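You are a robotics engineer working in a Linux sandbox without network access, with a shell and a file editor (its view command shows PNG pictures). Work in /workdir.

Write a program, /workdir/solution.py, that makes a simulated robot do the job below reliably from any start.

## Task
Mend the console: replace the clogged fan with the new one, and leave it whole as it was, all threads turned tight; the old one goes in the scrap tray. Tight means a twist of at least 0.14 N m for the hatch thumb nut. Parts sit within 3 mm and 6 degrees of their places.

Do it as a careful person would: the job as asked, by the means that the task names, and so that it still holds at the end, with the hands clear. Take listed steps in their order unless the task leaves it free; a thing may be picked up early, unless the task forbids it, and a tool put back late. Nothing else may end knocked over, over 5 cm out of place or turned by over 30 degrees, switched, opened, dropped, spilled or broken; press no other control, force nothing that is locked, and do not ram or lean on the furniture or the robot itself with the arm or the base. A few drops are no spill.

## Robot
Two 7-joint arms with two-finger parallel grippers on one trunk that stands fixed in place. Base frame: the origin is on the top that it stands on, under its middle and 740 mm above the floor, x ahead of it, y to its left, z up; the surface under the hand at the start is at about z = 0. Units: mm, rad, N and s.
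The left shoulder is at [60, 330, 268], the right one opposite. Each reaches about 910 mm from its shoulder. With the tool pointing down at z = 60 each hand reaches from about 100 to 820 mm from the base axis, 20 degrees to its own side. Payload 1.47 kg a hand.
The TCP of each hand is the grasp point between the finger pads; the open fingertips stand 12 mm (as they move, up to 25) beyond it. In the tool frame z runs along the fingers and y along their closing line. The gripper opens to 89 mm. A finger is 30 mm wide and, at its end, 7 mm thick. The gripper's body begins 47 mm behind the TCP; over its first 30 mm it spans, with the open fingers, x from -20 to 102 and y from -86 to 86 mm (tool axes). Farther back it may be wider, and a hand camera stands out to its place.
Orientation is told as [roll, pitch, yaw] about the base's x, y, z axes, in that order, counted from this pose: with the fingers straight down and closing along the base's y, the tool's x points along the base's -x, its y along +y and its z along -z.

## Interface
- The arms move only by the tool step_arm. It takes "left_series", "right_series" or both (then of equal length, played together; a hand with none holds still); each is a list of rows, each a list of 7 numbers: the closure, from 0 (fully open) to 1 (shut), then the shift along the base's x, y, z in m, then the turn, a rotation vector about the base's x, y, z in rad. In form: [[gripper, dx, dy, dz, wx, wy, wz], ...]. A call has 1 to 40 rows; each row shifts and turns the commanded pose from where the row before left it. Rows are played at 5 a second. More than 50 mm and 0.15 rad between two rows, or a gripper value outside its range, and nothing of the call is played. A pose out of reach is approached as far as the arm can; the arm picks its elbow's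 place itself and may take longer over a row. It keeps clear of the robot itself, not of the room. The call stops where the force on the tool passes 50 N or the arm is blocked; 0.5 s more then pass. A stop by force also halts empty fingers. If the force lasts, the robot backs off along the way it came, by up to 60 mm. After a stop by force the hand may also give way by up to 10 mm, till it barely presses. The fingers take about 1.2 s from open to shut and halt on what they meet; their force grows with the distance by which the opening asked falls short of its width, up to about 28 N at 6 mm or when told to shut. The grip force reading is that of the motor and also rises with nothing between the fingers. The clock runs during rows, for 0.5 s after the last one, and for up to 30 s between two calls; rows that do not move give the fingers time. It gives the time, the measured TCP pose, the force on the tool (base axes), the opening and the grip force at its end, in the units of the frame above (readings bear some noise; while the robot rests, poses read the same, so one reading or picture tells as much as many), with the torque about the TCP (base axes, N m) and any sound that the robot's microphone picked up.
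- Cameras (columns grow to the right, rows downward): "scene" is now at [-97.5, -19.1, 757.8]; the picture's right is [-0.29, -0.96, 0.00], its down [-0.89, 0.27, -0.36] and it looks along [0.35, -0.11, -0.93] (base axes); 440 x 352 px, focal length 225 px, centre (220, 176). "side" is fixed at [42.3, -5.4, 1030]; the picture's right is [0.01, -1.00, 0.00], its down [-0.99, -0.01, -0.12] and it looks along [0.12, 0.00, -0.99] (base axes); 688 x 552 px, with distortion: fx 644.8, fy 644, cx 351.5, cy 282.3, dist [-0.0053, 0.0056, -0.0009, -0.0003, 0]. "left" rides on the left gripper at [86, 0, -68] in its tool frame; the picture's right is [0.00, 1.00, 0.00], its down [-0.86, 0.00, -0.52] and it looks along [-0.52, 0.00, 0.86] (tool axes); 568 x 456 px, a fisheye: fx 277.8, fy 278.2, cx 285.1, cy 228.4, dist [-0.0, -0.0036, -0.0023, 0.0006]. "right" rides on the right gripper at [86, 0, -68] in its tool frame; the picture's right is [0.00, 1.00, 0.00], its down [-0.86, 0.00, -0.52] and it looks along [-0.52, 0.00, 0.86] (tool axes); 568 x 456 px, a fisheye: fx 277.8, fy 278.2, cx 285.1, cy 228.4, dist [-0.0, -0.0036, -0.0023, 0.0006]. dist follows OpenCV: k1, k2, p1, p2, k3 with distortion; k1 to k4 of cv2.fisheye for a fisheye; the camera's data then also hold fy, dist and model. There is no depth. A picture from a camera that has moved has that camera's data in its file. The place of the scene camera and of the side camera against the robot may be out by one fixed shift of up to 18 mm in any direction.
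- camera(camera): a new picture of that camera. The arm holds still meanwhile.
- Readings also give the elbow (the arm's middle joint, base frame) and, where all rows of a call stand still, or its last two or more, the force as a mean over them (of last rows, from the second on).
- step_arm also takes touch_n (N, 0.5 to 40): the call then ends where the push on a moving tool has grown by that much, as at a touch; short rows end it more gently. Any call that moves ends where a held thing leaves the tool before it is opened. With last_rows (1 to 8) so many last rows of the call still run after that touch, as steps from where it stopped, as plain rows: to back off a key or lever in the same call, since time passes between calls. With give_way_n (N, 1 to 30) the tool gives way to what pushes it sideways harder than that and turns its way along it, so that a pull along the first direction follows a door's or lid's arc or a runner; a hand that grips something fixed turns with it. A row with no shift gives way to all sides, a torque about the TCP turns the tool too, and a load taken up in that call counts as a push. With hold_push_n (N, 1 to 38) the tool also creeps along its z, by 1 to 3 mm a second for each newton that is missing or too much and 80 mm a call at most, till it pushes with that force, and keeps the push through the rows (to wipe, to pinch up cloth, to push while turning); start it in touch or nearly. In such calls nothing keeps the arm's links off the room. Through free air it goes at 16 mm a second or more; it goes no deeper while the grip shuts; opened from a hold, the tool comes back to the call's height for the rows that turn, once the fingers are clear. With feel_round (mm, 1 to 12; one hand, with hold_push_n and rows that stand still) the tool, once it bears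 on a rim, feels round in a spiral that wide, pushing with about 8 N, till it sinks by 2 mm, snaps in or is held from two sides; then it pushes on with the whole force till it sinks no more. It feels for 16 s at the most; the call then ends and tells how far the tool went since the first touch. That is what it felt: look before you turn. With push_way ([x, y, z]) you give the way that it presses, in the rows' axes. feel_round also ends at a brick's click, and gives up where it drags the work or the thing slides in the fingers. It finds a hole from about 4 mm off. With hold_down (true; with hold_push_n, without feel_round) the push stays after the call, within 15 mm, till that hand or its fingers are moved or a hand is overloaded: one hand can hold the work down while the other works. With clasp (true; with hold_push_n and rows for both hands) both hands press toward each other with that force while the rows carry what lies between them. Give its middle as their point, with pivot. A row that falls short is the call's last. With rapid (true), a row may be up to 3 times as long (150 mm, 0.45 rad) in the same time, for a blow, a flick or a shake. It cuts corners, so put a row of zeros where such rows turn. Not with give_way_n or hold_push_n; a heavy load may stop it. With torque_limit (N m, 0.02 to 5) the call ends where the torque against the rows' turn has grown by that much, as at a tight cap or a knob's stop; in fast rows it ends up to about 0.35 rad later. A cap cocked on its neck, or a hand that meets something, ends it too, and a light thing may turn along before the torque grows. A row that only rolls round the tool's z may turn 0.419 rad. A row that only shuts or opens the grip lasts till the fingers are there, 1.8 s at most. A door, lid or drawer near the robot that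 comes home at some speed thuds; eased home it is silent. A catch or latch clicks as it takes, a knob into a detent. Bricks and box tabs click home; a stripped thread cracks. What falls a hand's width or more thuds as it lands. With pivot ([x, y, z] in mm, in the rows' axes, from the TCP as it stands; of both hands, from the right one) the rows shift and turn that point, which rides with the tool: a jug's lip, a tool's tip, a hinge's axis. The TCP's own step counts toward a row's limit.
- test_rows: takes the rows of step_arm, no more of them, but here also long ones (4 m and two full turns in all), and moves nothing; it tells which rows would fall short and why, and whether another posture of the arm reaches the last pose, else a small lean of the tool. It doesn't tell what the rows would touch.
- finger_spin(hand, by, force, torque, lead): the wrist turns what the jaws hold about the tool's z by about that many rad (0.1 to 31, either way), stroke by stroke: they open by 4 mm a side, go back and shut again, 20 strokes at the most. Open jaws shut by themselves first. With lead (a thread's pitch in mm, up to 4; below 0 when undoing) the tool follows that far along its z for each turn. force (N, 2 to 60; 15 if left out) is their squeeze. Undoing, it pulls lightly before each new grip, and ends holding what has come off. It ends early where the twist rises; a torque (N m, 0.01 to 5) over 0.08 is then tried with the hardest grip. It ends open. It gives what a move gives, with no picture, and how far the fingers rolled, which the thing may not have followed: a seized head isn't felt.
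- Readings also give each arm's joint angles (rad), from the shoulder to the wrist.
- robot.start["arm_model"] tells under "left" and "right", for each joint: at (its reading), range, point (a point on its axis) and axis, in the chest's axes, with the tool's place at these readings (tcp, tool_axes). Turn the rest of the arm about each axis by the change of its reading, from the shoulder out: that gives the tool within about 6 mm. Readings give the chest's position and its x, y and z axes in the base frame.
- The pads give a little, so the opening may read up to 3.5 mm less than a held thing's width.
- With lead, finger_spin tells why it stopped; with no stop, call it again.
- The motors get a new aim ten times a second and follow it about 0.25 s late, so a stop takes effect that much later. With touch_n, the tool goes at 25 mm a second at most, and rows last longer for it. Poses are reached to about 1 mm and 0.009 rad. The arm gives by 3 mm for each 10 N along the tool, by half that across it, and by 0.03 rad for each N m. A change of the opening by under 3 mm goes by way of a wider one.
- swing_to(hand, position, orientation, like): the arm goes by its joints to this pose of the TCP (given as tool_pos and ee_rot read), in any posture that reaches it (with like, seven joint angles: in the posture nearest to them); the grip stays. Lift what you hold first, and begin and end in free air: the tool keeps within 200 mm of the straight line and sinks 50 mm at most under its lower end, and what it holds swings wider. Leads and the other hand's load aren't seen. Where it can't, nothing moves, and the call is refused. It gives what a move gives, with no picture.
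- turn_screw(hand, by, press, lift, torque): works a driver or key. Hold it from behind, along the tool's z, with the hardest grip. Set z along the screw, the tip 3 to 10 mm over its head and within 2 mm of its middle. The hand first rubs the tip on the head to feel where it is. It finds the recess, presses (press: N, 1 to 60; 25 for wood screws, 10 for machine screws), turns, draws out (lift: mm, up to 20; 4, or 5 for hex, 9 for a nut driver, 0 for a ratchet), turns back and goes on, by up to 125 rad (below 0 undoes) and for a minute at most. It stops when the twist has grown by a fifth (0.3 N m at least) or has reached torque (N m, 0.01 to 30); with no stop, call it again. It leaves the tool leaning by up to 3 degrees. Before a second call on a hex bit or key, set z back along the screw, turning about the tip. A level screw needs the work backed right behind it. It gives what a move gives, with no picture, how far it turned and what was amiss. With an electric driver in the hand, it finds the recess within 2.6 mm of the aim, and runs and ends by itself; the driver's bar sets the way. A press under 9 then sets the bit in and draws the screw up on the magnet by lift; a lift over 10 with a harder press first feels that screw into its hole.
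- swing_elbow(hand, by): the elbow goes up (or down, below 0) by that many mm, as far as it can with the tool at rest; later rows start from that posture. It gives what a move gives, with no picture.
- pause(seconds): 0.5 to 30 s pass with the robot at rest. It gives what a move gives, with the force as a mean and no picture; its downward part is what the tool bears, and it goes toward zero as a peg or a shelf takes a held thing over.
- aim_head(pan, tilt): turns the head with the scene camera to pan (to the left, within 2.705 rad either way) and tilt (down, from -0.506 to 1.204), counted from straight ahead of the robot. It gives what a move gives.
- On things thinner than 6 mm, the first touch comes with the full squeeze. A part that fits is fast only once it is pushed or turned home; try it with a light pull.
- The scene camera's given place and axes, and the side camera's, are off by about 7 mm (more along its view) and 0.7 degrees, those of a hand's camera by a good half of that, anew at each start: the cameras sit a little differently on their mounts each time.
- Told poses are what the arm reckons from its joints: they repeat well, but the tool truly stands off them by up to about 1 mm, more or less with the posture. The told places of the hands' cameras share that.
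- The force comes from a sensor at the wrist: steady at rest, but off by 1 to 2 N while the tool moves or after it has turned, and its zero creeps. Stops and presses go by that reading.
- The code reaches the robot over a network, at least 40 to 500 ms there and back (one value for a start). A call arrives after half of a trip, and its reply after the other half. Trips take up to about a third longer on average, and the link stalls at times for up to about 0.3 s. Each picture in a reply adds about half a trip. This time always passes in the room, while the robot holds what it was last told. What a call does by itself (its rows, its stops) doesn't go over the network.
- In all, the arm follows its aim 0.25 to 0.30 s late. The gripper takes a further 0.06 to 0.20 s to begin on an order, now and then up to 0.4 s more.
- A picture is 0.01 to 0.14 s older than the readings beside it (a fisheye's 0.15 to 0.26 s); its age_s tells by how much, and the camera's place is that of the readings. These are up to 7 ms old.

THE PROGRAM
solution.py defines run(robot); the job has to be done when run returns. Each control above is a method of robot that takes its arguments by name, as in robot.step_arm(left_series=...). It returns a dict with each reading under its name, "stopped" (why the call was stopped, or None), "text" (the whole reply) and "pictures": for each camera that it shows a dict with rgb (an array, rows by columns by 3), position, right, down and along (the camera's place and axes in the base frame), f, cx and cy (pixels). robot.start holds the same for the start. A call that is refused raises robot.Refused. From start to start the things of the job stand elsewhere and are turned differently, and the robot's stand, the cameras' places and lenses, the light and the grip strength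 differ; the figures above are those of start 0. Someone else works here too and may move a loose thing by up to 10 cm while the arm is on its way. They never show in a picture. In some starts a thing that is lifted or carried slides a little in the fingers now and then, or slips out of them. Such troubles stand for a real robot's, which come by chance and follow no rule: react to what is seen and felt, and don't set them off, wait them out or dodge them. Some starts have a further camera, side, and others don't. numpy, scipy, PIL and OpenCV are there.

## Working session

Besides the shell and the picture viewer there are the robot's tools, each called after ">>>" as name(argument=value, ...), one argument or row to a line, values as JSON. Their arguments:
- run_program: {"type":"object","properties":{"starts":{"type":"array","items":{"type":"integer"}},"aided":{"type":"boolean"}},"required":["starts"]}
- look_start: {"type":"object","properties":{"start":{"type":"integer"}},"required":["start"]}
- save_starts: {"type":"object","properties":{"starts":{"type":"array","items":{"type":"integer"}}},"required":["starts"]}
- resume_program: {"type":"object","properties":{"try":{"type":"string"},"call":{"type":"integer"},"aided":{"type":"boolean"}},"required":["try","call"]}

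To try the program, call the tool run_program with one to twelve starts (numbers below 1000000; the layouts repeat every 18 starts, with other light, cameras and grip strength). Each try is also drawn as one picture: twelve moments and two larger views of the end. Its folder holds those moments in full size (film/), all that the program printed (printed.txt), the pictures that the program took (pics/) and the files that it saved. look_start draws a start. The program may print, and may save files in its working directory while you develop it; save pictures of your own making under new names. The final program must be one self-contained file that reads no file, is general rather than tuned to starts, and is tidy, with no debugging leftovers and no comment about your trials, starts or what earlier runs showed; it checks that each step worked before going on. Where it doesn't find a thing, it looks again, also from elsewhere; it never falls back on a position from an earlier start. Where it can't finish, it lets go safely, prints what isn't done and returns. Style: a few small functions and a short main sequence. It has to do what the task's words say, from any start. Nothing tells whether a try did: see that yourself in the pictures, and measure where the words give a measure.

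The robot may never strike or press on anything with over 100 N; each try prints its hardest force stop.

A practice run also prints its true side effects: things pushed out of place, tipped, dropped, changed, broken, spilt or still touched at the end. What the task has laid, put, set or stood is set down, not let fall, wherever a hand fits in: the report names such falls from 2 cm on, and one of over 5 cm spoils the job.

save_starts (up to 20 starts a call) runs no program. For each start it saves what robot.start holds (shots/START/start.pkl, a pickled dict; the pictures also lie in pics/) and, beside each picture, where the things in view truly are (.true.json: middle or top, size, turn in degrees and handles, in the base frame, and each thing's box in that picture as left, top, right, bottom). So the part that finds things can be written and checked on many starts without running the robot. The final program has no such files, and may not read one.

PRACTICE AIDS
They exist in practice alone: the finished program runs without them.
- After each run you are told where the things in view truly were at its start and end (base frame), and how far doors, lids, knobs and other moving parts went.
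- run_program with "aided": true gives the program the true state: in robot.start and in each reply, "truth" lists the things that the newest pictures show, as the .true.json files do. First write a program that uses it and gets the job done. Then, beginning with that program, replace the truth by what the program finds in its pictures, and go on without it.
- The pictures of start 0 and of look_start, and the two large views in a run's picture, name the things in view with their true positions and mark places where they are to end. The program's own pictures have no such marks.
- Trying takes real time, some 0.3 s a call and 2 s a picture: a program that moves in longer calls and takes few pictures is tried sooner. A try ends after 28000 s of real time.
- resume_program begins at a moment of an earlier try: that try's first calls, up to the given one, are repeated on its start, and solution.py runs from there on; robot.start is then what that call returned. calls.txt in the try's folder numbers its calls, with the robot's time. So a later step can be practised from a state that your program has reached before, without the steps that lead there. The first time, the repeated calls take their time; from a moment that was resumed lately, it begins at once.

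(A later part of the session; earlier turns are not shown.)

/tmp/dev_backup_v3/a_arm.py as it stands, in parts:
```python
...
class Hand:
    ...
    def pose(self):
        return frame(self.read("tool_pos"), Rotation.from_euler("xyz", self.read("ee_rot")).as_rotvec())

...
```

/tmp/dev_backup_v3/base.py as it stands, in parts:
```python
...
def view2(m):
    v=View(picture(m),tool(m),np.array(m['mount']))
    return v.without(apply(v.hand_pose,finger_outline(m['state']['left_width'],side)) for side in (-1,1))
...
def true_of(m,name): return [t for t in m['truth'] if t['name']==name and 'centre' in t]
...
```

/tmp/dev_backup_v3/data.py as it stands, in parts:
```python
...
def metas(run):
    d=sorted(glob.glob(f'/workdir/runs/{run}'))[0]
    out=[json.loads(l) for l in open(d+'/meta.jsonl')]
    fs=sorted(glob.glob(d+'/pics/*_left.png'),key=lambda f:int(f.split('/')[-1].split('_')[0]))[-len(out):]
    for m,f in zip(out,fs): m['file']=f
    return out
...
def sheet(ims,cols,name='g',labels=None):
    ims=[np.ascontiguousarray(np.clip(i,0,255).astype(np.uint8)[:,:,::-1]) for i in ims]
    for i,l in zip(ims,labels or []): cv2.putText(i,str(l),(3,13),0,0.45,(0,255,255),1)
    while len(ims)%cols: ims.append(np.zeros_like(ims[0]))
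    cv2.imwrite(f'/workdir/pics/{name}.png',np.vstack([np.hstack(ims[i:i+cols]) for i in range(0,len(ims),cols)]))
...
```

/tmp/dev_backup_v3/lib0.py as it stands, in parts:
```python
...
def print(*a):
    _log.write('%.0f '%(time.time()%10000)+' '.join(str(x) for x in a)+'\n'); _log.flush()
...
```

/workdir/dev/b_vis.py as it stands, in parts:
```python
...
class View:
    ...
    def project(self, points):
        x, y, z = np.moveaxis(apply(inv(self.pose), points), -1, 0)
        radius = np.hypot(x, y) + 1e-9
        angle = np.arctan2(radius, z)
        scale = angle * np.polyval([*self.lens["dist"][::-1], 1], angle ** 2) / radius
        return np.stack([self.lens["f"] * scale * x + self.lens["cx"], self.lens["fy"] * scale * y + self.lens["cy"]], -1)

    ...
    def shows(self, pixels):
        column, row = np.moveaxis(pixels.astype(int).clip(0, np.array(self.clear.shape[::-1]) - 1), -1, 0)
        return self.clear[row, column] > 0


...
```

```bash
cd /workdir/dev; cat b_vis.py
```

```text
# ---------------------------------------------------------------- seeing

GAMMA = 2.2
# How far a fit may move a pose: along and about its x, y and z.
FREE = np.array([20, 20, 20, 0.5, 0.5, 0.5])
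UPRIGHT = np.array([20, 20, 5, 0.002, 0.002, 0.5])
RESTING = np.array([20, 20, 0.05, 0.001, 0.001, 0.5])
STAYING = np.array([1, 1, 0.05, 0.001, 0.001, 0.02])


class View:
    """A picture of the hand's fisheye camera, and where it was taken from."""

    def __init__(self, picture, hand_pose, mount):
        self.hand_pose, self.pose, self.lens = hand_pose, hand_pose @ mount, picture
        self.rgb = np.asarray(picture["rgb"], np.float32)
        self.clear = np.zeros(self.rgb.shape[:2], np.uint8)
        cv2.circle(self.clear[8:-8, 8:-8], (int(picture["cx"]) - 8, int(picture["cy"]) - 8), int(picture["f"]), 1, -1)

    def project(self, points):
        x, y, z = np.moveaxis(apply(inv(self.pose), points), -1, 0)
        radius = np.hypot(x, y) + 1e-9
        angle = np.arctan2(radius, z)
        scale = angle * np.polyval([*self.lens["dist"][::-1], 1], angle ** 2) / radius
        return np.stack([self.lens["f"] * scale * x + self.lens["cx"], self.lens["fy"] * scale * y + self.lens["cy"]], -1)

    def sample(self, pixels):
        return cv2.remap(self.rgb, pixels.astype(np.float32), None, cv2.INTER_CUBIC, borderMode=cv2.BORDER_REPLICATE).clip(0)

    def without(self, bodies):
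        """This view less what lies behind these bodies, each given by points all round it."""
        view = copy(self)
        view.clear = self.clear.copy()
        for points in bodies:
            cv2.fillConvexPoly(view.clear, cv2.convexHull(self.project(points).astype(np.int32)), 0)
        return view

    def shows(self, pixels):
        column, row = np.moveaxis(pixels.astype(int).clip(0, np.array(self.clear.shape[::-1]) - 1), -1, 0)
        return self.clear[row, column] > 0


def contrast(step, colour):
    """How strongly a step in log colour is of the expected kind; of any kind where colour is ANY."""
    return np.where(np.any(colour, -1), (step * colour).sum(-1), 0.4 * norm(step, axis=-1))


def adjust(misfits, pose, leeway, softness, start=np.zeros(6)):
    """The step from pose, within leeway, that makes misfits(pose) least, with little weight on stray edges."""
    def residuals(x):
        errors = misfits(pose @ frame(x[:3], x[3:]))
        return np.r_[np.sign(errors) * np.sqrt(np.log1p((errors / softness) ** 2)), x / leeway]
    return start + least_squares(lambda x: residuals(start + x), np.zeros(6), x_scale=FREE / 20, max_nfev=12).x


def facing(view, edges, pose):
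    """The edges that count from where the camera is."""
    towards = apply(inv(pose), view.pose[:3, 3]) - edges["at"]
    cosines = (towards * edges["out"]).sum(1) / norm(towards, axis=1)
    return edges[(edges["side"][:, 0] <= cosines) & (cosines <= edges["side"][:, 1])]


class Sighting:
    """A thing's edges fitted to one view. The score, from 0 to 1, tells how well all its features bear the pose out."""

    def __init__(self, view, edges, guess, leeway):
        expected = facing(view, edges, guess)
        self.edges = expected[view.shows(view.project(apply(guess, expected["at"])))]
        self.view, self.model, self.pose, self.score, step = view, edges, guess, 0.0, np.zeros(6)
        self.hidden = len(self.edges) < max(24, len(expected) / 5)
        if self.hidden:
            return
        for reach in (4, 2, 1, 1):
            self.trace(reach)
            step = adjust(self.misfits, guess, leeway, 0.25 + reach / 4, step)
            self.pose = guess @ frame(step[:3], step[3:])
        borne_out = self.strength * (np.abs(self.misfits(self.pose)) < 0.8)
        sums, counts = np.bincount(self.edges["feature"], borne_out), np.bincount(self.edges["feature"])
        self.score = gmean(((sums + 1) / (counts + 1.5))[counts > 0])

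    def trace(self, reach):
        """Seek each edge in the picture, within reach (px) of where the pose puts it."""
        edges, view = self.edges, self.view
        pixel, ahead, outside = (view.project(apply(self.pose, edges["at"] + 0.2 * way)) for way in (0, edges["along"], edges["out"]))
        along = (ahead - pixel) / norm(ahead - pixel, axis=1, keepdims=True)
        self.normal = along[:, ::-1] * (1, -1)
        self.normal *= np.sign(((outside - pixel) * self.normal).sum(1, keepdims=True))
        offsets = np.arange(-reach - 1.5, reach + 1.6, 0.5)
        rungs = pixel[:, None] + offsets[:, None] * self.normal[:, None]
        is_hue = edges["colour"].any(1) & (edges["colour"].sum(1) == 0)
        power = np.where(is_hue, 1, GAMMA)[:, None, None]  # brightness is blurred as linear light, hue as it is stored
        light = (np.mean([view.sample(rungs + shift * along[:, None]) for shift in (-1, 0, 1)], 0) + 8) ** power
        outer, inner = light[:, 4:] + light[:, 3:-1], light[:, 1:-3] + light[:, :-4]
        gain = contrast((outer - inner) / (outer + inner).mean(1, keepdims=True) * GAMMA / power, edges["colour"][:, None])
        peaks = (gain[:, 1:-1] >= gain[:, :-2]) & (gain[:, 1:-1] > gain[:, 2:])
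        rating = np.where(peaks, gain[:, 1:-1] / (1 + (offsets[3:-3] / (reach + 1)) ** 2), 0)
        best = rating.argmax(1)
        before, peak, after = (gain[np.arange(len(edges)), best + k] for k in range(3))
        offset = offsets[3:-3][best] + 0.25 * (before - after) / np.minimum(before - 2 * peak + after, -1e-6)
        self.strength = np.clip(peak / 0.06 - 0.4, 0, 1) * (rating.max(1) > 0)
        self.pixel = pixel + np.where(self.strength > 0, offset, 0)[:, None] * self.normal

    def misfits(self, pose):
        offsets = self.view.project(apply(pose, self.edges["at"])) - self.pixel
        return (offsets * self.normal).sum(1) * np.sqrt(self.strength)


def scan(view, edges, near, extent, angle, cell, count):
    """The best matches of the top edges within extent and angle of near, in its own plane: (rating, pose) each."""
    top = edges["at"][:, 2].max()
    edges = edges[edges["at"][:, 2] > top - 4.5]
    radius = norm(edges["at"][:, :2], axis=1).max()
    rim, span = int(radius / cell) + 1, 2 * int(extent / cell) + 1
    axis = (np.arange(span + 2 * rim) - span // 2 - rim) * cell
    pixels = view.project(apply(near, grid(axis, axis, [top]))).reshape(len(axis), -1, 2)
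    image = cv2.GaussianBlur(np.log(view.sample(pixels) + 16), (0, 0), 0.9)
    dx, dy = np.gradient(image, axis=(0, 1)) * view.shows(pixels)[..., None]

    @cache
    def response(colour, sector):
        cos, sin = np.cos(sector * np.pi / 12), np.sin(sector * np.pi / 12)
        across, along = (contrast(slope, np.array(colour)) for slope in (cos * dx + sin * dy, cos * dy - sin * dx))
        return ((across - np.abs(along) / 2) / (np.abs(across) + np.abs(along) + 0.03)).astype(np.float32)

    best, best_turn = np.full((span, span), -np.inf), np.zeros((span, span))
    for turn in np.linspace(-angle, angle, 2 * int(np.ceil(angle * radius / cell / 1.5)) + 1):
        cells = np.rint(apply(spin(turn), edges["at"])[:, :2] / cell).astype(int) + rim
        sectors = np.rint((np.arctan2(edges["out"][:, 1], edges["out"][:, 0]) + turn) * 12 / np.pi).astype(int) % 24
        total = np.zeros((span, span), np.float32)
        for (i, j), sector, colour in zip(cells.tolist(), sectors.tolist(), edges["colour"].tolist()):
            total += response(tuple(colour), sector)[i:i + span, j:j + span]
        best_turn[total > best], best = turn, np.maximum(total, best)
    peaks = sorted(np.argwhere(best == cv2.dilate(best, np.ones((7, 7)))).tolist(), key=lambda peak: -best[tuple(peak)])
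    return [(best[i, j], near @ frame((axis[i + rim], axis[j + rim], 0), (0, 0, best_turn[i, j]))) for i, j in peaks[:count]]


def has_tint(view, thing, pose):
    if not thing.tint:
        return True
    points, weights = thing.tint
    return np.log(view.sample(view.project(apply(pose, points))[None])[0] + 16).mean(0) @ weights > 1


def best_of(sightings):
    return max(sightings, key=lambda found: found.score)


def flattened(view, edges, pose):
    """The edges as the camera sees them against the ground under that pose."""
    edges, eye = facing(view, edges, pose), apply(inv(pose), view.pose[:3, 3])
    for name in ("at", "along"):
        edges[name] -= edges[name][:, 2:] * eye / eye[2]
    edges["out"] = np.cross(edges["along"], (0, 0, 1))
    return edges


def guesses_near(view, edges, near):
    return [(edges, pose) for _, pose in scan(view, flattened(view, edges, near), near, 12, 0.1, 1, 2)]


def guesses_in(view, thing, planes, extent, count):
    """Rough poses of a thing, turned any way, in any of these planes; the likeliest come first."""
    cell = np.clip(norm(thing.half) / 20, 1.3, 5)
    matches = [match for plane in planes for match in scan(view, thing.edges, plane, extent, thing.period / 2, cell, count)]
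    return [pose for _, pose in sorted(matches, key=lambda match: -match[0])]


def nut_guesses(view, tiles, edges, yaw):
    """Rough poses of a nut in one attitude on any of these tiles; the likeliest come first."""
    planes = (tile @ spin(yaw) for tile in tiles)
    matches = [match for plane in planes for match in scan(view, flattened(view, edges, plane), plane, 45, 0, 1.3, 2)]
    return [pose for _, pose in sorted(matches, key=lambda match: -match[0])]


def merge(sightings, leeway):
    """The pose that suits sightings from different sides, or None if they don't agree."""
    def misfits(pose):
        return np.concatenate([found.misfits(pose) for found in sightings])
    pose = sightings[-1].pose
    for softness in (8, 1):
        step = adjust(misfits, pose, leeway, softness)
        pose = pose @ frame(step[:3], step[3:])
    return pose if all(np.median(np.abs(found.misfits(pose)[found.strength > 0])) < 0.9 for found in sightings) else None


def fit_mount(sightings, pose, mount):
    """From sightings of one level thing at a known height: how the camera sits on the hand, the thing's pose, and the misfit."""
    def adjusted(x):
        return mount @ frame(x[:3], x[3:6]), pose @ frame((x[6], x[7], 0), (0, 0, x[8]))

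    def misfits(x):
        for found in sightings:
            found.view.pose = found.view.hand_pose @ adjusted(x)[0]
        return np.concatenate([found.misfits(adjusted(x)[1]) for found in sightings])

    x = least_squares(misfits, np.zeros(9), loss="soft_l1", x_scale="jac").x
    return *adjusted(x), np.median(np.abs(misfits(x)))
```

```bash
cd /workdir/dev; cat b_arm.py
```

```text
# ---------------------------------------------------------------- moving

TRAVEL_Z = 135.0     # what hangs from a TCP this high passes over the console
FULL_OPENING = 89.0
SPARE_OPENING = 12.0
NEAREST = 235.0      # an upright hand comes no closer to the foot of its arm
FARTHEST = 690.0
# The undersides of the gripper's body, of its camera and of the box opposite.
BODY = np.r_[patch((22, 55)) + (0, 0, 45), patch((24, 24)) + (-82, 0, 54), patch((14, 28)) + (48, 0, 74)]


class Trouble(Exception):
    """A step did not work out."""


class Hand:
    """One arm. The hand's frame has its z up along the wrist and the camera on the -x side."""

    def __init__(self, robot, side):
        self.robot, self.side, self.reply, self.closure = robot, side, robot.start, 0.0
        arm, camera = robot.start["arm_model"][side], robot.start["pictures"][side]
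        self.foot, self.sense = np.array(arm["point"][0][:2]), -arm["axis"][0][2]
        axes = Rotation.from_matrix(np.transpose([camera["right"], camera["down"], camera["along"]]))
        self.mount = inv(self.pose) @ frame(camera["position"], axes.as_rotvec())

    def read(self, name):
        return np.array(self.reply[f"{self.side}_{name}"])

    @property
    def pose(self):
        return frame(self.read("tool_pos"), Rotation.from_euler("xyz", self.read("ee_rot")).as_rotvec())

    def radius(self, pose):
        return norm(pose[:2, 3] - self.foot)

    def bearing(self, pose):
        x, y = pose[:2, 3] - self.foot
        return np.arctan2(y, x)

    def roll(self, pose):
        """How far the wrist is rolled from the middle of its range at that pose."""
        return wrap(yaw_of(pose) - np.pi - self.bearing(pose))

    def rows_through(self, goals, step, turn_step=0.145):
        """Rows from here through the goals. Each leg ends in a short row, which lands it more exactly."""
        rows, last, roll = [], self.pose, self.sense * self.read("joint angles")[6]
        for goal in goals:
            swing, yaw = wrap(self.bearing(goal) - self.bearing(last)), wrap(yaw_of(goal) - yaw_of(last))
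            if abs(yaw) > 0.1:  # go round the way that ends in the middle of the wrist's range
                yaw += 2 * np.pi * round((self.roll(goal) - roll + swing - yaw) / (2 * np.pi))
            lean, shift = turn_of(inv(spin(yaw) @ last) @ goal), (goal - last)[:3, 3]
            angle = abs(yaw) + norm(lean)
            count = int(max(norm(shift) / step, angle / turn_step)) + 1
            tail = 1 / max(norm(shift) / 3, angle / 0.03, 1)
            times = np.r_[np.linspace(0, 1 - tail, count + 1), 1] if tail < 0.5 and step > 3 else np.linspace(0, 1, count + 1)
            turns = [spin(yaw * t) @ last @ frame(turn=lean * t) for t in times]
            rows += [[self.closure, *(shift * dt / 1000), *turn_of(b @ inv(a))] for dt, a, b in zip(np.diff(times), turns, turns[1:])]
            last, roll = goal, roll + yaw - swing
        return np.array(rows).tolist()

    def way_to(self, goal):
        """Up to travel height, across and down."""
        up = [at_height(self.pose, TRAVEL_Z)] if self.pose[2, 3] < TRAVEL_Z - 5 else []
        return up + ([at_height(goal, TRAVEL_Z)] if goal[2, 3] < TRAVEL_Z - 5 else []) + [goal]

    def reaches(self, goal):
        reply = self.robot.test_rows(**{f"{self.side}_series": self.rows_through(self.way_to(goal), 80, 0.3)})
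        return "every row is in reach" in reply["text"]

    def play(self, rows, **options):
        """Tells whether the rows ran to their end."""
        for first in range(0, len(rows), 40):
            self.reply = self.robot.step_arm(**{f"{self.side}_series": rows[first:first + 40]}, **options)
            if self.reply["stopped"]:
                return False
        return True

    def still(self, count):
        return [[self.closure, 0, 0, 0, 0, 0, 0]] * count

    def command(self, name, **arguments):
        self.reply = getattr(self.robot, name)(hand=self.side, **arguments)
        return self.reply["text"]

    def travel(self, goal):
        if not self.play(self.rows_through(self.way_to(goal), 40) + self.still(2)):
            raise Trouble(f"the arm was stopped: {self.reply['stopped']}")
        x, y = self.read("elbow")[:2] - self.foot
        if abs(y * np.cos(self.bearing(goal)) - x * np.sin(self.bearing(goal))) > 50:
            self.command("swing_elbow", by=200)

    def feel(self, *goals, force=4, step=2.5):
        """Move gently through the goals. Tells whether it got there without a touch."""
        return self.play(self.rows_through(goals, step), touch_n=force)

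    def aim_opening(self, width):
        """The fingers go there with the next move."""
        self.closure = float(np.clip(1 - width / FULL_OPENING, 0, 1))

    def set_opening(self, width):
        self.aim_opening(width)
        self.play(self.still(1))

    def look(self):
        view = View(self.robot.camera(camera=self.side)["pictures"][self.side], self.pose, self.mount)
        return view.without(apply(self.pose, finger_outline(self.read("width"), side)) for side in (-1, 1))
```

```bash
cd /workdir/dev; head -c 29000 b_job.py
```

```text
# ---------------------------------------------------------------- knowing where things are

FAINT, CLEAR = 0.5, 0.68  # the scores from which a sighting counts: where it is expected, and elsewhere
LEVELS = (5, 30, 55, 76)  # heights at which a part may come to lie
TILTS = [turn for turn in 0.33 * grid(range(-2, 3), range(-2, 3), [0]) if norm(turn) < 0.8]
LOOKOUTS = [frame((x, y, z), (0, 0, np.pi)) for x, z in ((315, 300), (380, 230)) for y in (100, -120, 320, -300)]


class Bench:
    """The things of the job, and the hand that looks for them."""

    def __init__(self, hand):
        self.hand, self.held, self.hold, self.lookouts, self.failed_grasps = hand, None, None, cycle(LOOKOUTS), []
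        self.board, self.tray, self.console = make_board(), make_tray(), make_console()
        self.hatch, self.filter, self.duct = make_hatch(self.console), make_filter(self.console), make_duct(self.console)
        self.nuts = [make_nut(self.hatch, x) for x in (-75, 75)]
        self.clogged_fan, self.new_fan = make_clogged_fan(self.tray), make_new_fan(self.console)
        self.parts = [self.clogged_fan, self.new_fan, self.duct, self.filter, self.hatch, *self.nuts]

    def others(self, thing):
        return [other for other in (self.board, self.tray, self.console, *self.parts) if other is not thing and other.pose is not None]

    def terrain(self, points, without):
        """How high things reach under these points. The leaflet leans back behind the board."""
        leaflet = 1.9 * (apply(inv(self.board.pose), points)[:, 0] - 130) if self.board.pose is not None else 0
        return np.max([np.maximum(leaflet, np.zeros(len(points))), *(thing.heights(points) for thing in self.others(without))], 0)

    def has_room(self, hand_pose, part):
        """Whether the gripper is clear of all else when it takes or leaves a part at that pose."""
        fingers = [finger_outline(part.width + spare, side) for spare in (0, SPARE_OPENING + 5) for side in (-1, 1)]
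        points = apply(hand_pose, np.concatenate([BODY, *fingers]))
        return (points[:, 2] > self.terrain(points, part)).all()

    def leeway(self, thing):
        return RESTING if thing not in self.parts else UPRIGHT if thing.is_nut else FREE

    def unhidden(self, view, thing):
        """The view less a part's look-alike and what lies over it, or less what stands higher than some other thing."""
        top, height = thing.pose[2, 3] + thing.edges["at"][:, 2].max(), min if thing in self.parts else max
        return view.without(other.hull for other in self.others(thing) if height(other.hull[:, 2]) > top - 1 or other.kind == thing.kind)

    def is_possible(self, view, thing, pose):
        """A part can't be where the colour is wrong, or inside something."""
        return thing not in self.parts or has_tint(view, thing, pose) and self.terrain(pose[None, :3, 3], thing)[0] < pose[2, 3] + 20

    def tilted_planes(self, view, part):
        """Planes in which a part may lean on something, in tiles all over the near ground of a view."""
        for x, y, z in grid(range(-140, 141, 70), range(-140, 141, 70), LEVELS):
            tile = frame((*apply(view.hand_pose, (x - 50, y, 0))[:2], z + 6), (0, 0, yaw_of(part.pose)))
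            ground = self.terrain(apply(tile, patch((60, 60))), part)
            if ground.min() - 15 < z < ground.max() + 30 and view.shows(view.project(tile[:3, 3])):
                yield from (tile @ frame(turn=tilt) for tilt in TILTS)

    def guesses(self, view, thing):
        """Poses to try, ever farther afield, each lot with the score that it needs."""
        def likeliest(poses):
            possible = (pose for pose in poses if self.is_possible(view, thing, pose))
            return [guess for pose in islice(possible, 12) for guess in guesses_near(view, thing, pose)]

        yield FAINT, [thing.pose]
        yield FAINT, guesses_near(view, thing, thing.pose)
        levels = LEVELS if thing in self.parts else [thing.pose[2, 3]]
        planes = [frame((*view.hand_pose[:2, 3], z), (0, 0, yaw_of(thing.pose))) for z in levels]
        yield CLEAR, likeliest(guesses_in(view, thing, planes, 1.3 * (view.pose[2, 3] - levels[0]), 6))
        if thing in self.parts and not thing.is_nut and self.board.pose is not None:
            yield CLEAR, likeliest(guesses_in(view, thing, self.tilted_planes(view, thing), 36, 1))

    def sight(self, view, thing):
        """Seek a thing in a view and note where it is. Gives the sighting, or None."""
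        view, best = self.unhidden(view, thing), None
        for least, guesses in self.guesses(view, thing):
            for guess in guesses:
                found = Sighting(view, thing.edges, guess, self.leeway(thing))
                if found.score > max(least, best.score if best else 0) and self.is_possible(view, thing, found.pose):
                    best = found
            if best and best.score > CLEAR:
                break
        thing.pose = best.pose if best else thing.pose
        return best

    def confirm(self, view, thing):
        """Make sure, as far as a view shows it, that a thing is where it was."""
        found = Sighting(self.unhidden(view, thing), thing.edges, thing.pose, STAYING)
        if found.score < FAINT and not found.hidden:
            raise Trouble(f"the {thing.name} is no longer where it was")
        thing.pose = found.pose

    def viewpoint(self, pose, angle, height=85):
        """An upright hand over that pose, rolled by angle, and drawn back as far as the arm needs."""
        hand = self.hand
        back = max(0, NEAREST + 10 - hand.radius(pose)) / max(np.cos(angle), 0.7)
        above = frame((*pose[:2, 3], max(TRAVEL_Z, pose[2, 3] + height)), (0, 0, hand.bearing(pose) + np.pi + angle))
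        viewpoint = above @ frame((-back, 0, 0))
        while not self.has_room(viewpoint, self.duct):
            viewpoint = raised(viewpoint, 20)
        return viewpoint

    def search(self, thing):
        """Look for a thing round where it was, and then all over the table."""
        spot = at_height(thing.pose, 0)
        places = ((0, -0.8, 220), (0, 0.8, 220), (100, 0, 150), (-100, 0, 150)) if spot[:2, 3].any() else ()
        nearby = [self.viewpoint(frame((0, y, 0)) @ spot, angle, height) for y, angle, height in places]
        for lookout in chain(nearby, islice(self.lookouts, len(LOOKOUTS))):
            self.hand.travel(lookout)
            if self.sight(self.hand.look(), thing):
                return
        raise Trouble(f"the {thing.name} is nowhere to be seen")

    def locate(self, thing):
        """Find a thing exactly: in two close views, from different sides, that agree. Gives the last view."""
        last = None
        for angle in (0.6, -0.6, 0.6, -0.6, -1.5, -0.4, 1.5, 0.4):
            self.hand.travel(self.viewpoint(thing.pose, angle))
            view = self.hand.look()
            found = self.sight(view, thing)
            if not found:
                self.search(thing)
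            elif last and (pose := merge([last, found], self.leeway(thing))) is not None:
                thing.pose = self.settled(thing, pose) if thing in self.parts else level(pose)
                return view
            last = found
        raise Trouble(f"the {thing.name} could not be made out clearly")

    def settled(self, part, pose):
        """The pose, set exactly level if it lies flat on something."""
        for z in (part.home[2, 3], self.terrain(pose[None, :3, 3], part)[0]):
            if abs(pose[2, 3] - z) < 1.8 and tilt_of(pose) < 0.06:
                return at_height(level(pose), z)
        return pose

    def calibrate(self):
        """Find the hatch of the closed console and calibrate the camera on it. Gives a view from high over it."""
        hand, hatch, sightings = self.hand, self.hatch, []
        hatch.pose = frame((0, 0, 74))
        self.search(hatch)
        for y, angle, height in ((0, 0, 220), (0, -2, 95), (-70, 0, 95), (70, 0, 95), (0, 2, 95)):
            hand.travel(self.viewpoint(frame((0, y, 0)) @ hatch.pose, angle, height))
            sightings.append(self.sight(hand.look(), hatch))
        if not all(sightings):
            raise Trouble("the hatch went out of sight")
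        mount, hatch.pose, misfit = fit_mount(sightings, at_height(level(hatch.pose), 74), hand.mount)
        if misfit > 0.4:
            raise Trouble("the views of the hatch don't agree")
        hand.mount = mount
        return sightings[0].view

    def survey(self):
        """Find everything."""
        view, hatch, console = self.calibrate(), self.hatch, self.console
        ways_round = (hatch.pose @ turn @ inv(hatch.seat) for turn in hatch.turns())
        console.pose = max(ways_round, key=lambda pose: Sighting(view.without([hatch.hull]), console.edges, pose, RESTING).score)
        for part in (self.duct, self.filter, hatch, *self.nuts):
            part.pose = part.home
        self.clogged_fan.pose = self.new_fan.home
        for thing, z in ((self.board, 0), (self.tray, 6), (self.new_fan, 6)):
            thing.pose = frame((0, 0, z))
            if not self.sight(view, thing):
                self.search(thing)
        self.locate(self.tray)
        self.locate(self.new_fan)


# ---------------------------------------------------------------- handling parts

# How a hand may stand to a part: its lean, and a skew that the closing fingers will take out.
SLANTS = [(0, 0), *product((-0.2, 0.2, -0.35, 0.35, -0.5, 0.5, -0.65, 0.65), (0, -0.17, 0.17))]
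MARGINS = (25, 12, 6)  # left free round a part that is set down
START_ROLL = 1.5   # leaves the wrist room for its strokes on a nut
THREAD = 6.5       # how far over its seat a nut meets its thread
TIGHT_TORQUE, LEAST_TORQUE = 0.3, 0.2


def first_workable(bench, part, hand_poses):
    """The first of these poses at which the hand has room and which the arm reaches, or None."""
    hand = bench.hand
    return next((pose for pose in hand_poses if abs(hand.roll(pose)) < 2.7 and bench.has_room(pose, part) and hand.reaches(pose)), None)


def plan_grasp(bench, part):
    """The plainest grasp that works: square to the part, with the wrist away from the arm's foot, and not one that has failed."""
    hand, choices = bench.hand, []
    for turn, (lean, skew), extra in product(part.turns(), SLANTS, (0, 4)):
        pivot = spin(skew) @ frame((0, 0, 8 + extra + 15 * abs(np.sin(lean))), (0, lean, 0))
        grasp = part.pose @ turn @ pivot @ frame((0, 0, part.grip_height - 8))
        slant = 4 * abs(lean) + 6 * abs(skew) + extra / 4 + tilt_of(grasp) + 0.2 * abs(hand.roll(grasp) + START_ROLL * part.is_nut)
        cramp = max(0, 200 - hand.radius(grasp @ frame((0, 0, 200)))) / 15
        failures = sum(distance(grasp, failed) < 10 and norm(turn_of(inv(grasp) @ failed)) < 0.1 for failed in bench.failed_grasps)
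        choices.append((slant + cramp + 3 * failures, grasp))
    grasp = first_workable(bench, part, (grasp for _, grasp in sorted(choices, key=lambda choice: choice[0])))
    if grasp is None:
        raise Trouble(f"the {part.name} lies where the fingers can't take it")
    return grasp


def take(bench, part):
    """Grip a part that has just been located, undo it if it is on its stud, and lift it."""
    hand = bench.hand
    hand.aim_opening(part.width + SPARE_OPENING)
    grasp = plan_grasp(bench, part)
    hold = inv(grasp) @ part.pose
    bench.failed_grasps.append(grasp)  # until it has worked
    hand.travel(raised(grasp, 60))
    bench.confirm(hand.look(), part)
    grasp = part.pose @ inv(hold)
    hand.play(hand.rows_through([raised(grasp, 30)], 20))
    hand.feel(grasp, force=5, step=4)
    if hand.pose[2, 3] > grasp[2, 3] + 2:
        raise Trouble(f"the fingers did not get down to the {part.name}")
    hand.set_opening(0)
    if abs(hand.read("width") - part.width) > 3.5:
        raise Trouble(f"the fingers did not close on the {part.name}")
    if part.is_nut and norm((part.pose - part.home)[:2, 3]) < 4:
        unscrew(hand, part)
    else:
        hold[[0, 2], 3] = apply(inv(hand.pose), part.pose[:3, 3])[[0, 2]]
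    bench.held, bench.hold = part, hold
    if not hand.feel(raised(hand.pose, 28), force=8, step=4):
        raise Trouble(f"the {part.name} did not come up")
    bench.failed_grasps.pop()


def unscrew(hand, nut):
    nut.tight = False
    if not any("come off" in hand.command("finger_spin", by=-31, lead=-1) for _ in range(6)):
        raise Trouble("the thumb nut does not come off")
    hand.aim_opening(0)


def screw_tight(hand, nut, seated_z):
    """Turn until the nut has twice borne the twist, the second time with the fingertips well clear of the hatch."""
    borne = 0
    for _ in range(9):
        text = hand.command("finger_spin", by=31, lead=1, torque=TIGHT_TORQUE, force=28)
        slipped_at = re.search(r"at about ([\d.]+) N m", text)
        borne += "rose to the torque" in text or bool(slipped_at and float(slipped_at[1]) >= LEAST_TORQUE)
        nut.tight = borne == 2
        if nut.tight:
            return
        if borne or hand.pose[2, 3] < seated_z - 1:
            hand.feel(at_height(hand.pose, seated_z + 2))


def is_holding(bench):
    return bench.held is not None and abs(bench.hand.read("width") - bench.held.width) < 8


def release(bench):
    """Open the fingers and draw them up."""
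    hand = bench.hand
    hand.set_opening(bench.held.width + SPARE_OPENING if bench.held else max(hand.read("width"), 34))
    bench.held = None
    hand.travel(at_height(hand.pose, max(TRAVEL_Z, hand.pose[2, 3])))


def free_places(bench, part):
    """Free places on the board, or for a nut on the console's top. Roomy ones and near ones come first."""
    hand, board = bench.hand, bench.board
    top = bench.console.pose[2, 3] + 68 if part.is_nut else board.pose[2, 3] + 6
    points = apply(board.pose, grid(range(-100, 101, 10), range(-360, 361, 10), [0]))
    spots = [frame((x, y, top)) for x, y, _ in points[np.abs(bench.terrain(points, part) - top) < 1]]
    spots = sorted((spot for spot in spots if NEAREST < hand.radius(spot) < FARTHEST), key=lambda spot: distance(spot, hand.pose))
    yaw = yaw_of(hand.pose @ bench.hold)
    square_yaw = yaw + wrap(yaw_of(board.pose) - yaw, QUARTER)
    for margin, spot, quarters in product(MARGINS, spots, (0, 1, -1, 2)):
        place = spot @ spin(square_yaw + quarters * QUARTER)
        if bench.terrain(apply(place, patch(part.half + margin)), part).max() < top + 1:
            if bench.terrain(apply(place, patch(np.minimum(part.half, 25) + 8)), part).min() > top - 1:
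                yield place


def park(bench, part):
    hand = bench.hand
    goal = first_workable(bench, part, (place @ inv(bench.hold) for place in free_places(bench, part)))
    if goal is None:
        raise Trouble(f"there is no free place for the {part.name}")
    hand.travel(raised(goal, 20))
    if hand.feel(raised(goal, -8)) or not is_holding(bench) or hand.pose[2, 3] > goal[2, 3] + 16:
        raise Trouble(f"the {part.name} did not come down on its place")
    part.pose = goal @ bench.hold
    release(bench)


def measure_hold(bench, view):
    """Measure how the held part sits in the fingers, in which it may have slid."""
    part = bench.held
    along_fingers = 0.02 if part.is_nut else 5  # a nut is too small to tell this from a slide
    leeway = np.r_[np.abs(bench.hold[:3, :3]).T @ (along_fingers, 0.02, 2), 0.005, 0.005, 0.01]
    found = best_of(Sighting(view, part.edges, view.hand_pose @ raised(bench.hold, -slid), leeway) for slid in range(-3, 15, 3))
    if found.score < FAINT or (part.is_nut and distance(found.pose, view.hand_pose) > part.grip_height + 5):
        raise Trouble(f"the {part.name} sits badly in the fingers")
    part.pose, bench.hold = found.pose, level(inv(view.hand_pose) @ found.pose)


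def line_up(bench, part):
    """Bring the held part over its place, if it can the same way round as it was. Gives the pose in which it is to go in."""
    hand, goals = bench.hand, [part.home @ turn @ inv(bench.hold) for turn in part.turns()]
    if part.is_nut:
        goals.sort(key=lambda goal: abs(hand.roll(goal) - START_ROLL))
    goal = first_workable(bench, part, goals)
    if goal is None:
        raise Trouble(f"the hand can't get at the place of the {part.name}")
    turn = inv(part.home) @ goal @ bench.hold
    hand.travel(raised(goal, part.lead_in + 17))
    view = hand.look()
    measure_hold(bench, view)
    bench.confirm(view, part.support)
    return level(part.home @ turn)


def install(bench, part):
    """Lower the held part onto its place, press it home, and screw it tight if it is a nut."""
    hand, place = bench.hand, line_up(bench, part)
    goal = place @ inv(bench.hold)
    stop = raised(goal, THREAD * part.is_nut)
    hand.feel(raised(goal, part.lead_in + 4), raised(stop, -2))
    feeling = {"feel_round": 3} if hand.pose[2, 3] > stop[2, 3] + 1.5 else {}
    hand.play(hand.still(5), hold_push_n=8, **feeling)
    if hand.pose[2, 3] > stop[2, 3] + 1.5:
        measure_hold(bench, hand.look())
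    if not is_holding(bench) or (hand.pose @ bench.hold)[2, 3] > (stop @ inv(goal) @ place)[2, 3] + 1.5:
        raise Trouble(f"the {part.name} did not go down onto its place")
    if part.is_nut:
        screw_tight(hand, part, goal[2, 3])
    part.pose = place
    release(bench)


def is_home(bench, part):
    offset = inv(part.home) @ part.pose
    if part.support is bench.tray:
        return (np.abs(offset[:3, 3]) < (35, 45, 20)).all()
    square = tilt_of(offset) < 0.05 and (part.tight if part.is_nut else abs(wrap(yaw_of(offset), part.period)) < 0.07)
    return square and norm(offset[:2, 3]) < 4 and abs(offset[2, 3]) < 1.8


def let_go(bench):
    """End with an empty hand, clear of everything. What is still held is set down first."""
    hand, part = bench.hand, bench.held
    if is_holding(bench) and hand.feel(at_height(hand.pose, max(TRAVEL_Z, hand.pose[2, 3] + 4)), force=8, step=4):
        with suppress(Trouble):
            return park(bench, part)
    if is_holding(bench):
        hand.feel(at_height(hand.pose, 0))
        part.pose = hand.pose @ bench.hold
    elif part:  # it fell somewhere on the way
        part.pose, part.fell = frame((*(hand.pose - part.pose)[:2, 3] / 2, 0)) @ part.pose, True
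    release(bench)


def persist(bench, step, *things):
    """Do a step, and after a mishap begin it anew."""
    for _ in range(7):
        try:
            return step(bench, *things)
        except (Trouble, bench.hand.robot.Refused) as trouble:
            print(f"Trying again: {trouble}.")
            let_go(bench)
    raise Trouble("it went wrong too often")


def set_aside(bench, part):
    bench.locate(part)
    take(bench, part)
    park(bench, part)


def put_in_place(bench, part):
    bench.locate(part.support)
    bench.locate(part)
    if is_home(bench, part) and not part.fell:
        return
    part.fell = False
    take(bench, part)
    if tilt_of(bench.hold) > 0.02:  # taken at a slant: set it down where it can be taken squarely
        park(bench, part)
        bench.locate(part)
        take(bench, part)
    install(bench, part)
    bench.confirm(bench.locate(part), part.support)
    if not is_home(bench, part):
        raise Trouble(f"the {part.name} does not sit right")


def stow_right_arm(bench):
    """Move the idle arm aside, with the bulge of its shoulder turned away from the work."""
    hand, position, yaw = Hand(bench.hand.robot, "right"), [275, -665, 420], 2.14
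    hand.travel(frame(position, (0, 0, yaw)))
    with suppress(hand.robot.Refused):
        hand.command("swing_to", position=position, orientation=[0, 0, yaw], like=[0.3, -0.4, -1, 1.7, -0.3, 1.7, 0.3])


def run(robot):
    bench = Bench(Hand(robot, "left"))
    covers, fans = [*bench.nuts, bench.hatch, bench.filter, bench.duct], [bench.clogged_fan, bench.new_fan]
    steps = [("move the right arm aside", stow_right_arm), ("find the console, the tray and the new fan", Bench.survey)]
    steps += [(f"take off the {part.name}", set_aside, part) for part in covers]
    steps += [(f"put the {part.name} in its place", put_in_place, part) for part in fans + covers[::-1]]
    steps += [("see that the clogged fan is still in the tray", put_in_place, bench.clogged_fan)]
    try:
        while steps:
            persist(bench, *steps[0][1:])
            steps.pop(0)
        bench.hand.travel(LOOKOUTS[0])
        print("The console is mended.")
    except (Trouble, robot.Refused) as trouble:
        print(f"Stopped, as {trouble}. Not done: " + "; ".join(step[0] for step in steps) + ".")
```

```bash
cd /workdir/dev; cat base.py; echo ------; cat logwrap.py; echo ------; cat t54.py; echo ------; cat exp3.py; echo -----; cat build.sh; cat data.py; ls /workdir/ /workdir/tries 2>/dev/null | head -80
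```

```text
import sys,time,pickle,os,collections; sys.path.insert(0,'/workdir/dev')
from data import *
for f in ('b_geo','b_mod','b_vis','b_arm','b_job'): exec(open(f'/workdir/dev/{f}.py').read())
np.set_printoptions(precision=2,suppress=True,linewidth=200)
_c=make_console(); _h=make_hatch(_c); _t=make_tray(); _o=make_clogged_fan(_t); _n=make_new_fan(_c)
K=dict(console=_c,hatch=_h,nut=make_nut(_h,75),filter=make_filter(_c),duct=make_duct(_c),old=_o,new=_n,tray=_t,board=make_board())
NAMES={'nut':'hatch thumb nut','hatch':'service hatch','filter':'dust filter','duct':'orange air duct','new':'new fan','old':'clogged fan'}
def tool(m): st=m['state']; return frame(st['left_tool_pos'],Rotation.from_euler('xyz',st['left_ee_rot']).as_rotvec())
def well(s):
    t=[t for t in metas(f'017_start{s}')[1]['truth'] if t['name']=='service hatch'][0]; return frame((*t['centre'][:2],6))
def told(m):
    p=picture(m); return inv(tool(m))@frame(p['position'],Rotation.from_matrix(np.array([p['right'],p['down'],p['along']]).T).as_rotvec())
CAL=pickle.load(open('/workdir/dev/cal.pkl','rb')) if os.path.exists('/workdir/dev/cal.pkl') else {}
def view(s,m,mount=None):
    v=View(picture(m),tool(m),CAL[s] if mount is None else mount)
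    return v.without(apply(v.hand_pose,finger_outline(m['state']['left_width'],side)) for side in (-1,1))
class FakeHand: foot=np.array([60,330.])
def bench_for(W,mount=None):
    b=Bench(FakeHand()); b.console.pose=W.copy(); b.board.pose=at_height(W@frame((25,15,0)),0); b.tray.pose=W@frame((-30,-270,0)); return b
def part_of(b,k): return dict(nut=b.nuts[0],hatch=b.hatch,filter=b.filter,duct=b.duct,new=b.new_fan,old=b.clogged_fan,console=b.console,tray=b.tray,board=b.board)[k]
def sight_near(v,th,near,lw): return best_of(Sighting(v,th.edges,g,lw) for g in guesses_near(v,th,near))
def topview(v,pose,half,res,z=0):
    xs=np.arange(half[0],-half[0]-1e-6,-res); ys=np.arange(half[1],-half[1]-1e-6,-res)
    return v.sample(v.project(apply(pose,grid(xs,ys,[z]))).reshape(len(xs),len(ys),2))
def overlay(f,h=110,k=2,z=8):
    v=f.view; pose=f.pose; rgb=v.rgb.copy(); rgb[v.clear==0]=rgb[v.clear==0]*.7+(0,0,40)
    if h is None: c=np.array([0,0]); im=rgb; h=0
    else:
        c=v.project(apply(pose,[0,0,z])).astype(int); im=cv2.copyMakeBorder(rgb,h,h,h,h,0)[c[1]:c[1]+2*h,c[0]:c[0]+2*h]
        if im.shape[:2]!=(2*h,2*h): return np.zeros((int(2*h*k),int(2*h*k),3))
    im=cv2.resize(255*(im/255)**0.7,None,fx=k,fy=k,interpolation=cv2.INTER_CUBIC)
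    if f.score:
        ok=f.strength*(np.abs(f.misfits(pose))<.8)
        for p,o in zip((v.project(apply(pose,f.edges['at']))-c+h+.5)*k-.5,ok): cv2.circle(im,tuple(np.rint(p).astype(int).tolist()),1,(255*(1-o),255*o,0),-1)
    return im
def tpose(k,t):
    z=t['centre'][2]-max(b[2] for b in K[k].blocks)/2
    for lv in (0,6,10,34,49,61,74,77):
        if abs(z-lv)<=1.01: z=lv
    return frame((t['centre'][0],t['centre'][1],z),(0,0,np.radians(t['yaw'])))
def cases(k,prefix,starts=STARTS):
    for s in starts:
        for m in metas(f'017_start{s}'):
            if m['tag'].startswith(prefix):
                c=[t for t in m['truth'] if t['name']==NAMES[k]]
                if not c: continue
                t=min(c,key=lambda t:norm(np.array(t['centre'][:2])-tool(m)[:2,3]))
                if norm(np.array(t['centre'][:2])-tool(m)[:2,3])<40: yield s,m,t
def view2(m):
    v=View(picture(m),tool(m),np.array(m['mount']))
    return v.without(apply(v.hand_pose,finger_outline(m['state']['left_width'],side)) for side in (-1,1))
def bench2(m):
    b=Bench(FakeHand())
    for t,p in zip((b.board,b.tray,b.console,*b.parts),m['poses']): t.pose=None if p is None else np.array(p)
    b.held=None if m['held'] is None else b.parts[m['held']]; b.hold=None if m['hold'] is None else np.array(m['hold'])
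    return b
def true_of(m,name): return [t for t in m['truth'] if t['name']==name and 'centre' in t]
RUN20=[18,19,20,21,24,25,27,28,29,32,33,34]
------


# ---- dev only ----
import time as _time, traceback as _tb, builtins as _bi, json as _json
_log = open('log.txt', 'w')
_G = {}
def log(*a):
    _log.write(' '.join(str(x) for x in a) + '\n'); _log.flush()
def print(*a):
    log('PRINT', *a); _bi.print(*a)
def _brief(r, hand):
    keys = [('t', 'time_s')] + [(a, hand + k) for a, k in (('p', '_tool_pos'), ('r', '_ee_rot'), ('F', '_contact_force'), ('T', '_ft_torque'), ('w', '_width'))]
    s = ' '.join(f"{a}={r.get(k)}".replace(', ', ',') for a, k in keys)
    q = r.get(hand + '_joint angles')
    if q: s += f' q237={q[1]:.1f},{q[2]:.1f},{q[6]:.1f} e=' + ','.join('%.0f' % v for v in r[hand + '_elbow'])
    extra = [l for l in r['text'].split('\n') if l and not l.startswith(('time_s', 'left_', 'right_', 'chest', 'head pan', 'left joints', 'right joints'))]
    return s + (' | ' + ' / '.join(extra) if extra else '')
class _TimeUp(Exception): pass
class _Proxy:
    def __init__(s, robot): s._r = robot; s.start = robot.start; s.Refused = robot.Refused; s.n = 0; s.last = robot.start; s.tag = ''; s.pic = 0
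    def __getattr__(s, name):
        def call(**kw):
            s.n += 1
            if s.last['time_s'] > 3000: raise _TimeUp()
            r = getattr(s._r, name)(**kw)
            hand = 'right' if 'right_series' in kw or kw.get('hand') == 'right' else 'left'
            opts = {k: v for k, v in kw.items() if not k.endswith('_series') and k != 'hand'}
            if name == 'camera':
                log(f'#{s.n} PIC {s.pic}'); s.pic += 1
                b = _G.get('bench'); _G['truth'] = r.get('truth')
                extra = {'mount': b.hand.mount.tolist(), 'poses': [None if t.pose is None else t.pose.tolist() for t in (b.board, b.tray, b.console, *b.parts)],
                         'held': b.held and b.parts.index(b.held), 'hold': None if b.hold is None else b.hold.tolist()} if b else {}
                with open('meta.jsonl', 'a') as f:
                    f.write(_json.dumps({'n': s.n, 'state': {k: v for k, v in s.last.items() if k.startswith('left_')}, 'truth': r.get('truth'), 'tag': s.tag, **extra}) + '\n')
            elif name == 'test_rows':
                log(f'#{s.n} test', r['text'][:150].replace('\n', ' '))
            else:
                s.last = r
                rows = kw.get(hand + '_series')
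                d = f"{len(rows)}r c{rows[-1][0]:.2f} d={np.round(np.sum(rows, 0)[1:4] * 1000, 1).tolist()}".replace(', ', ',') if rows else name
                log(f'#{s.n}', hand[0], d, opts or '', _brief(r, hand))
            return r
        return call
_run = run
def run(robot):
    p = _Proxy(robot)
    try:
        _run(p)
    except _TimeUp:
        print('TIME UP')
    except Exception:
        log(_tb.format_exc()); raise
    b = _G['bench']
    if _G.get('truth') and all(n.tight for n in b.nuts):
        try:
            for nut in b.nuts:
                h = b.hand; b.locate(nut); before = _true(nut); h.aim_opening(34)
                g = raised(plan_grasp(b, nut), 2.5) @ spin(np.pi / 2)
                h.travel(raised(g, 30)); h.feel(g, force=5, step=4); h.set_opening(0)
                h.play([[1, 0, 0, 0, 0, 0, -0.02]] * 30, torque_limit=0.14); st = h.reply['stopped']
                h.set_opening(34); h.travel(raised(g, 60)); h.look()
                print('TIGHTCHECK', before.split('tilt')[0].split(']')[-1], '->', _true(nut).split('tilt')[0].split(']')[-1], (st or 'no stop')[:50])
        except Exception: log(_tb.format_exc())
    log('END', p.last['time_s'], 'pics', p.pic, 'cpu', _time.process_time())
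def _wrap(cls, name, show):
    f = getattr(cls, name) if isinstance(cls, type) else cls[name]
    def g(*a, **k):
        t = _time.process_time(); r = f(*a, **k)
        try: s = show(a, r)
        except Exception as e: s = repr(e)
        log('   >', name, s, '%.1fs' % (_time.process_time() - t)); return r
    if isinstance(cls, type): setattr(cls, name, g)
    else: cls[name] = g
def _p(p): return 'None' if p is None else '[%.1f %.1f %.1f] yaw %.1f tilt %.1f' % (*p[:3, 3], np.degrees(yaw_of(p)), np.degrees(tilt_of(p)))
_NAMES = {'thumb nut': 'hatch thumb nut', 'hatch': 'service hatch', 'air duct': 'orange air duct'}
def _true(th):
    if not _G.get('truth') or th.pose is None: return ''
    c = [t for t in _G['truth'] if t['name'] == _NAMES.get(th.name, th.name) and 'centre' in t]
    if not c: return 'TRUE -'
    mid = apply(th.pose, (0, 0, max(b[2] for b in th.blocks) / 2))
    t = min(c, key=lambda t: norm(mid - t['centre']))
    return 'TRUE %s yaw %s tilt %s ERR %.1f' % (t['centre'], t.get('yaw'), t.get('tilt'), norm(mid - t['centre']))
_init = Bench.__init__
def _binit(s, hand): _init(s, hand); _G['bench'] = s
Bench.__init__ = _binit
_wrap(Bench, 'sight', lambda a, r: f'{a[2].name} ' + (f'{r.score:.2f} {_p(r.pose)}' if r else 'NOT SEEN ' + _true(a[2])))
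_wrap(Bench, 'locate', lambda a, r: f'{a[1].name} {_p(a[1].pose)} {_true(a[1])}')
_confirm = Bench.confirm
def _conf(s, view, thing):
    f = Sighting(s.unhidden(view, thing), thing.edges, thing.pose, STAYING)
    log('   > confirm', thing.name, '%.2f' % f.score, 'moved', (f.pose - thing.pose)[:2, 3].round(1), _true(thing)); _confirm(s, view, thing)
Bench.confirm = _conf
_wrap(globals(), 'merge', lambda a, r: _p(r))
_wrap(globals(), 'fit_mount', lambda a, r: '%s res %.2f' % (_p(inv(a[2]) @ r[0]), r[2]))
_wrap(globals(), 'plan_grasp', lambda a, r: f'{_p(r)} roll {a[0].hand.roll(r):.2f}')
_wrap(globals(), 'first_workable', lambda a, r: _p(r))
_wrap(globals(), 'measure_hold', lambda a, r: _p(a[0].hold) + ' ' + _true(a[0].held))
_wrap(globals(), 'best_of', lambda a, r: '%.2f' % r.score)
_wrap(globals(), 'line_up', lambda a, r: _p(r))
_wrap(globals(), 'is_home', lambda a, r: f'{a[1].name} {r} {_p(inv(a[1].home) @ a[1].pose)}')
_persist = persist
def persist(bench, step, *things):
    log('=== STEP', step.__name__, *[t.name for t in things], 't', bench.hand.reply['time_s']); bench.hand.robot.tag = ' '.join([step.__name__] + [t.name for t in things]); return _persist(bench, step, *things)
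------
from base import *
ims=[];lab=[]
for s,ns in ((68,(325,335,393,353,327)),(61,(347,349,1407,1419))):
    for n in ns:
        m=[m for m in metas(f'026_start{s}') if m['n']==n][0]; v=view2(m)
        t=[t for t in true_of(m,'hatch thumb nut') if t.get('tilt',0)>20][0]; g=frame((*t['centre'][:2],74)); t0=time.time()
        F=[(best_of(Sighting(v,e,p,UPRIGHT) for e,p in guesses_near(v,e,g@spin(y)))) for e,y in NUT_ATTITUDES]
        f=best_of(F); sd=best_of(F[2:])
        print(s,n,'stand %.2f down %.2f side %.2f'%(F[0].score,F[1].score,sd.score),f.pose[:3,3],np.degrees(yaw_of(f.pose)).round(),t['centre'],t['yaw'],'%.1fs'%(time.time()-t0))
        ims.append(overlay(f,36,4)); lab.append(f'{s} #{n} {f.score:.2f}')
sheet(ims,5,labels=lab)
------

def run(robot):
    import pickle
    h = Hand(robot, "left"); out = []
    for roll in (0, np.pi / 2):
        pose = frame((170, -10, 640), (1.5, 0, 0)) @ spin(np.pi / 2 + roll)
        pose = frame((170, -10, 640), (-1.5, 0, 0)) @ spin(np.pi / 2 + roll)
        e = Rotation.from_matrix(pose[:3, :3]).as_euler("xyz")
        try: h.command("swing_to", position=pose[:3, 3].tolist(), orientation=e.tolist())
        except robot.Refused as x: print(x); continue
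        for w in (89, 69, 62, 40, 22) if roll == 0 else (62,):
            h.set_opening(w); h.play(h.still(5))
            p = robot.camera(camera="side")["pictures"]["side"]
            out.append((h.pose, h.read("width"), p))
    pickle.dump(out, open("grip.pkl", "wb"))
-----
#!/bin/bash
cd /workdir/dev; cat b_geo.py b_mod.py b_vis.py b_arm.py b_job.py "$@" > /workdir/solution.py; python3 -m pyflakes /workdir/solution.py 2>/dev/null; python3 -c "import ast;ast.parse(open('/workdir/solution.py').read())"; wc -l /workdir/solution.py
import json, glob, cv2, numpy as np
def metas(run):
    d=sorted(glob.glob(f'/workdir/runs/{run}'))[0]
    out=[json.loads(l) for l in open(d+'/meta.jsonl')]
    fs=sorted(glob.glob(d+'/pics/*_left.png'),key=lambda f:int(f.split('/')[-1].split('_')[0]))[-len(out):]
    for m,f in zip(out,fs): m['file']=f
    return out
def picture(m):
    p=json.load(open(m['file'][:-4]+'.json')); p['rgb']=cv2.imread(m['file'])[:,:,::-1].copy(); return p
def tagged(run,tag): return [m for m in metas(run) if m['tag']==tag]
def sheet(ims,cols,name='g',labels=None):
    ims=[np.ascontiguousarray(np.clip(i,0,255).astype(np.uint8)[:,:,::-1]) for i in ims]
    for i,l in zip(ims,labels or []): cv2.putText(i,str(l),(3,13),0,0.45,(0,255,255),1)
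    while len(ims)%cols: ims.append(np.zeros_like(ims[0]))
    cv2.imwrite(f'/workdir/pics/{name}.png',np.vstack([np.hstack(ims[i:i+cols]) for i in range(0,len(ims),cols)]))
STARTS=[1,3,5,6,7,8,10,11,12]
/workdir/:
dev
pics
runs
shots
solution.py
start0
```

```bash
cd /workdir/dev; cat > t55.py <<'EOF'
from base import *
ims=[];lab=[]
for s in (68,61):
    M=metas(f'026_start{s}'); c=0
    L=[]
    for m in M:
        ts=[t for t in true_of(m,'hatch thumb nut') if t.get('tilt',0)>20]
        if not ts: continue
        v=view2(m); p=v.project(np.array(ts[0]['centre'],float)); d=norm(v.pose[:3,3]-ts[0]['centre'])
        if v.shows(p): L.append((m['n'],int(d),m,v,p,ts[0]))
    print(s,[(n,d) for n,d,*_ in L][:60], L[0][5])
    seen=[]
    for n,d,m,v,p,t in L:
        if any(norm(v.pose[:3,3]-q)<8 for q in seen) or d>190: continue
        seen.append(v.pose[:3,3])
        if len(seen)>8: break
        h=32; c=p.astype(int); im=cv2.copyMakeBorder(v.rgb,h,h,h,h,0)[c[1]:c[1]+2*h,c[0]:c[0]+2*h]
        ims.append(cv2.resize(255*(im/255)**0.7,None,fx=5,fy=5,interpolation=cv2.INTER_CUBIC)); lab.append(f'{s} #{n} d{d}')
sheet(ims,4,labels=lab)
EOF
python3 t55.py
```

```text
68 [(321, 189), (323, 147), (325, 170), (327, 216), (331, 314), (333, 311), (335, 175), (337, 265), (345, 278), (349, 266), (353, 190), (359, 189), (361, 148), (375, 230), (379, 190), (381, 147), (393, 188), (396, 148), (404, 189), (406, 148), (414, 189), (417, 147), (423, 245), (427, 273)] {'name': 'hatch thumb nut', 'centre': [223.0, -70.0, 83.0], 'size': [22.0, 22.0, 17.0], 'yaw': 54.0, 'tilt': 180, 'foot_top_z': [74.0, 91.0]}
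61 [(343, 195), (347, 169), (349, 153), (879, 196), (1407, 195), (1419, 258)] {'name': 'hatch thumb nut', 'centre': [277.0, -139.0, 85.0], 'size': [22.0, 22.0, 17.0], 'yaw': 157.0, 'tilt': 90, 'foot_top_z': [74.0, 96.0]}
```

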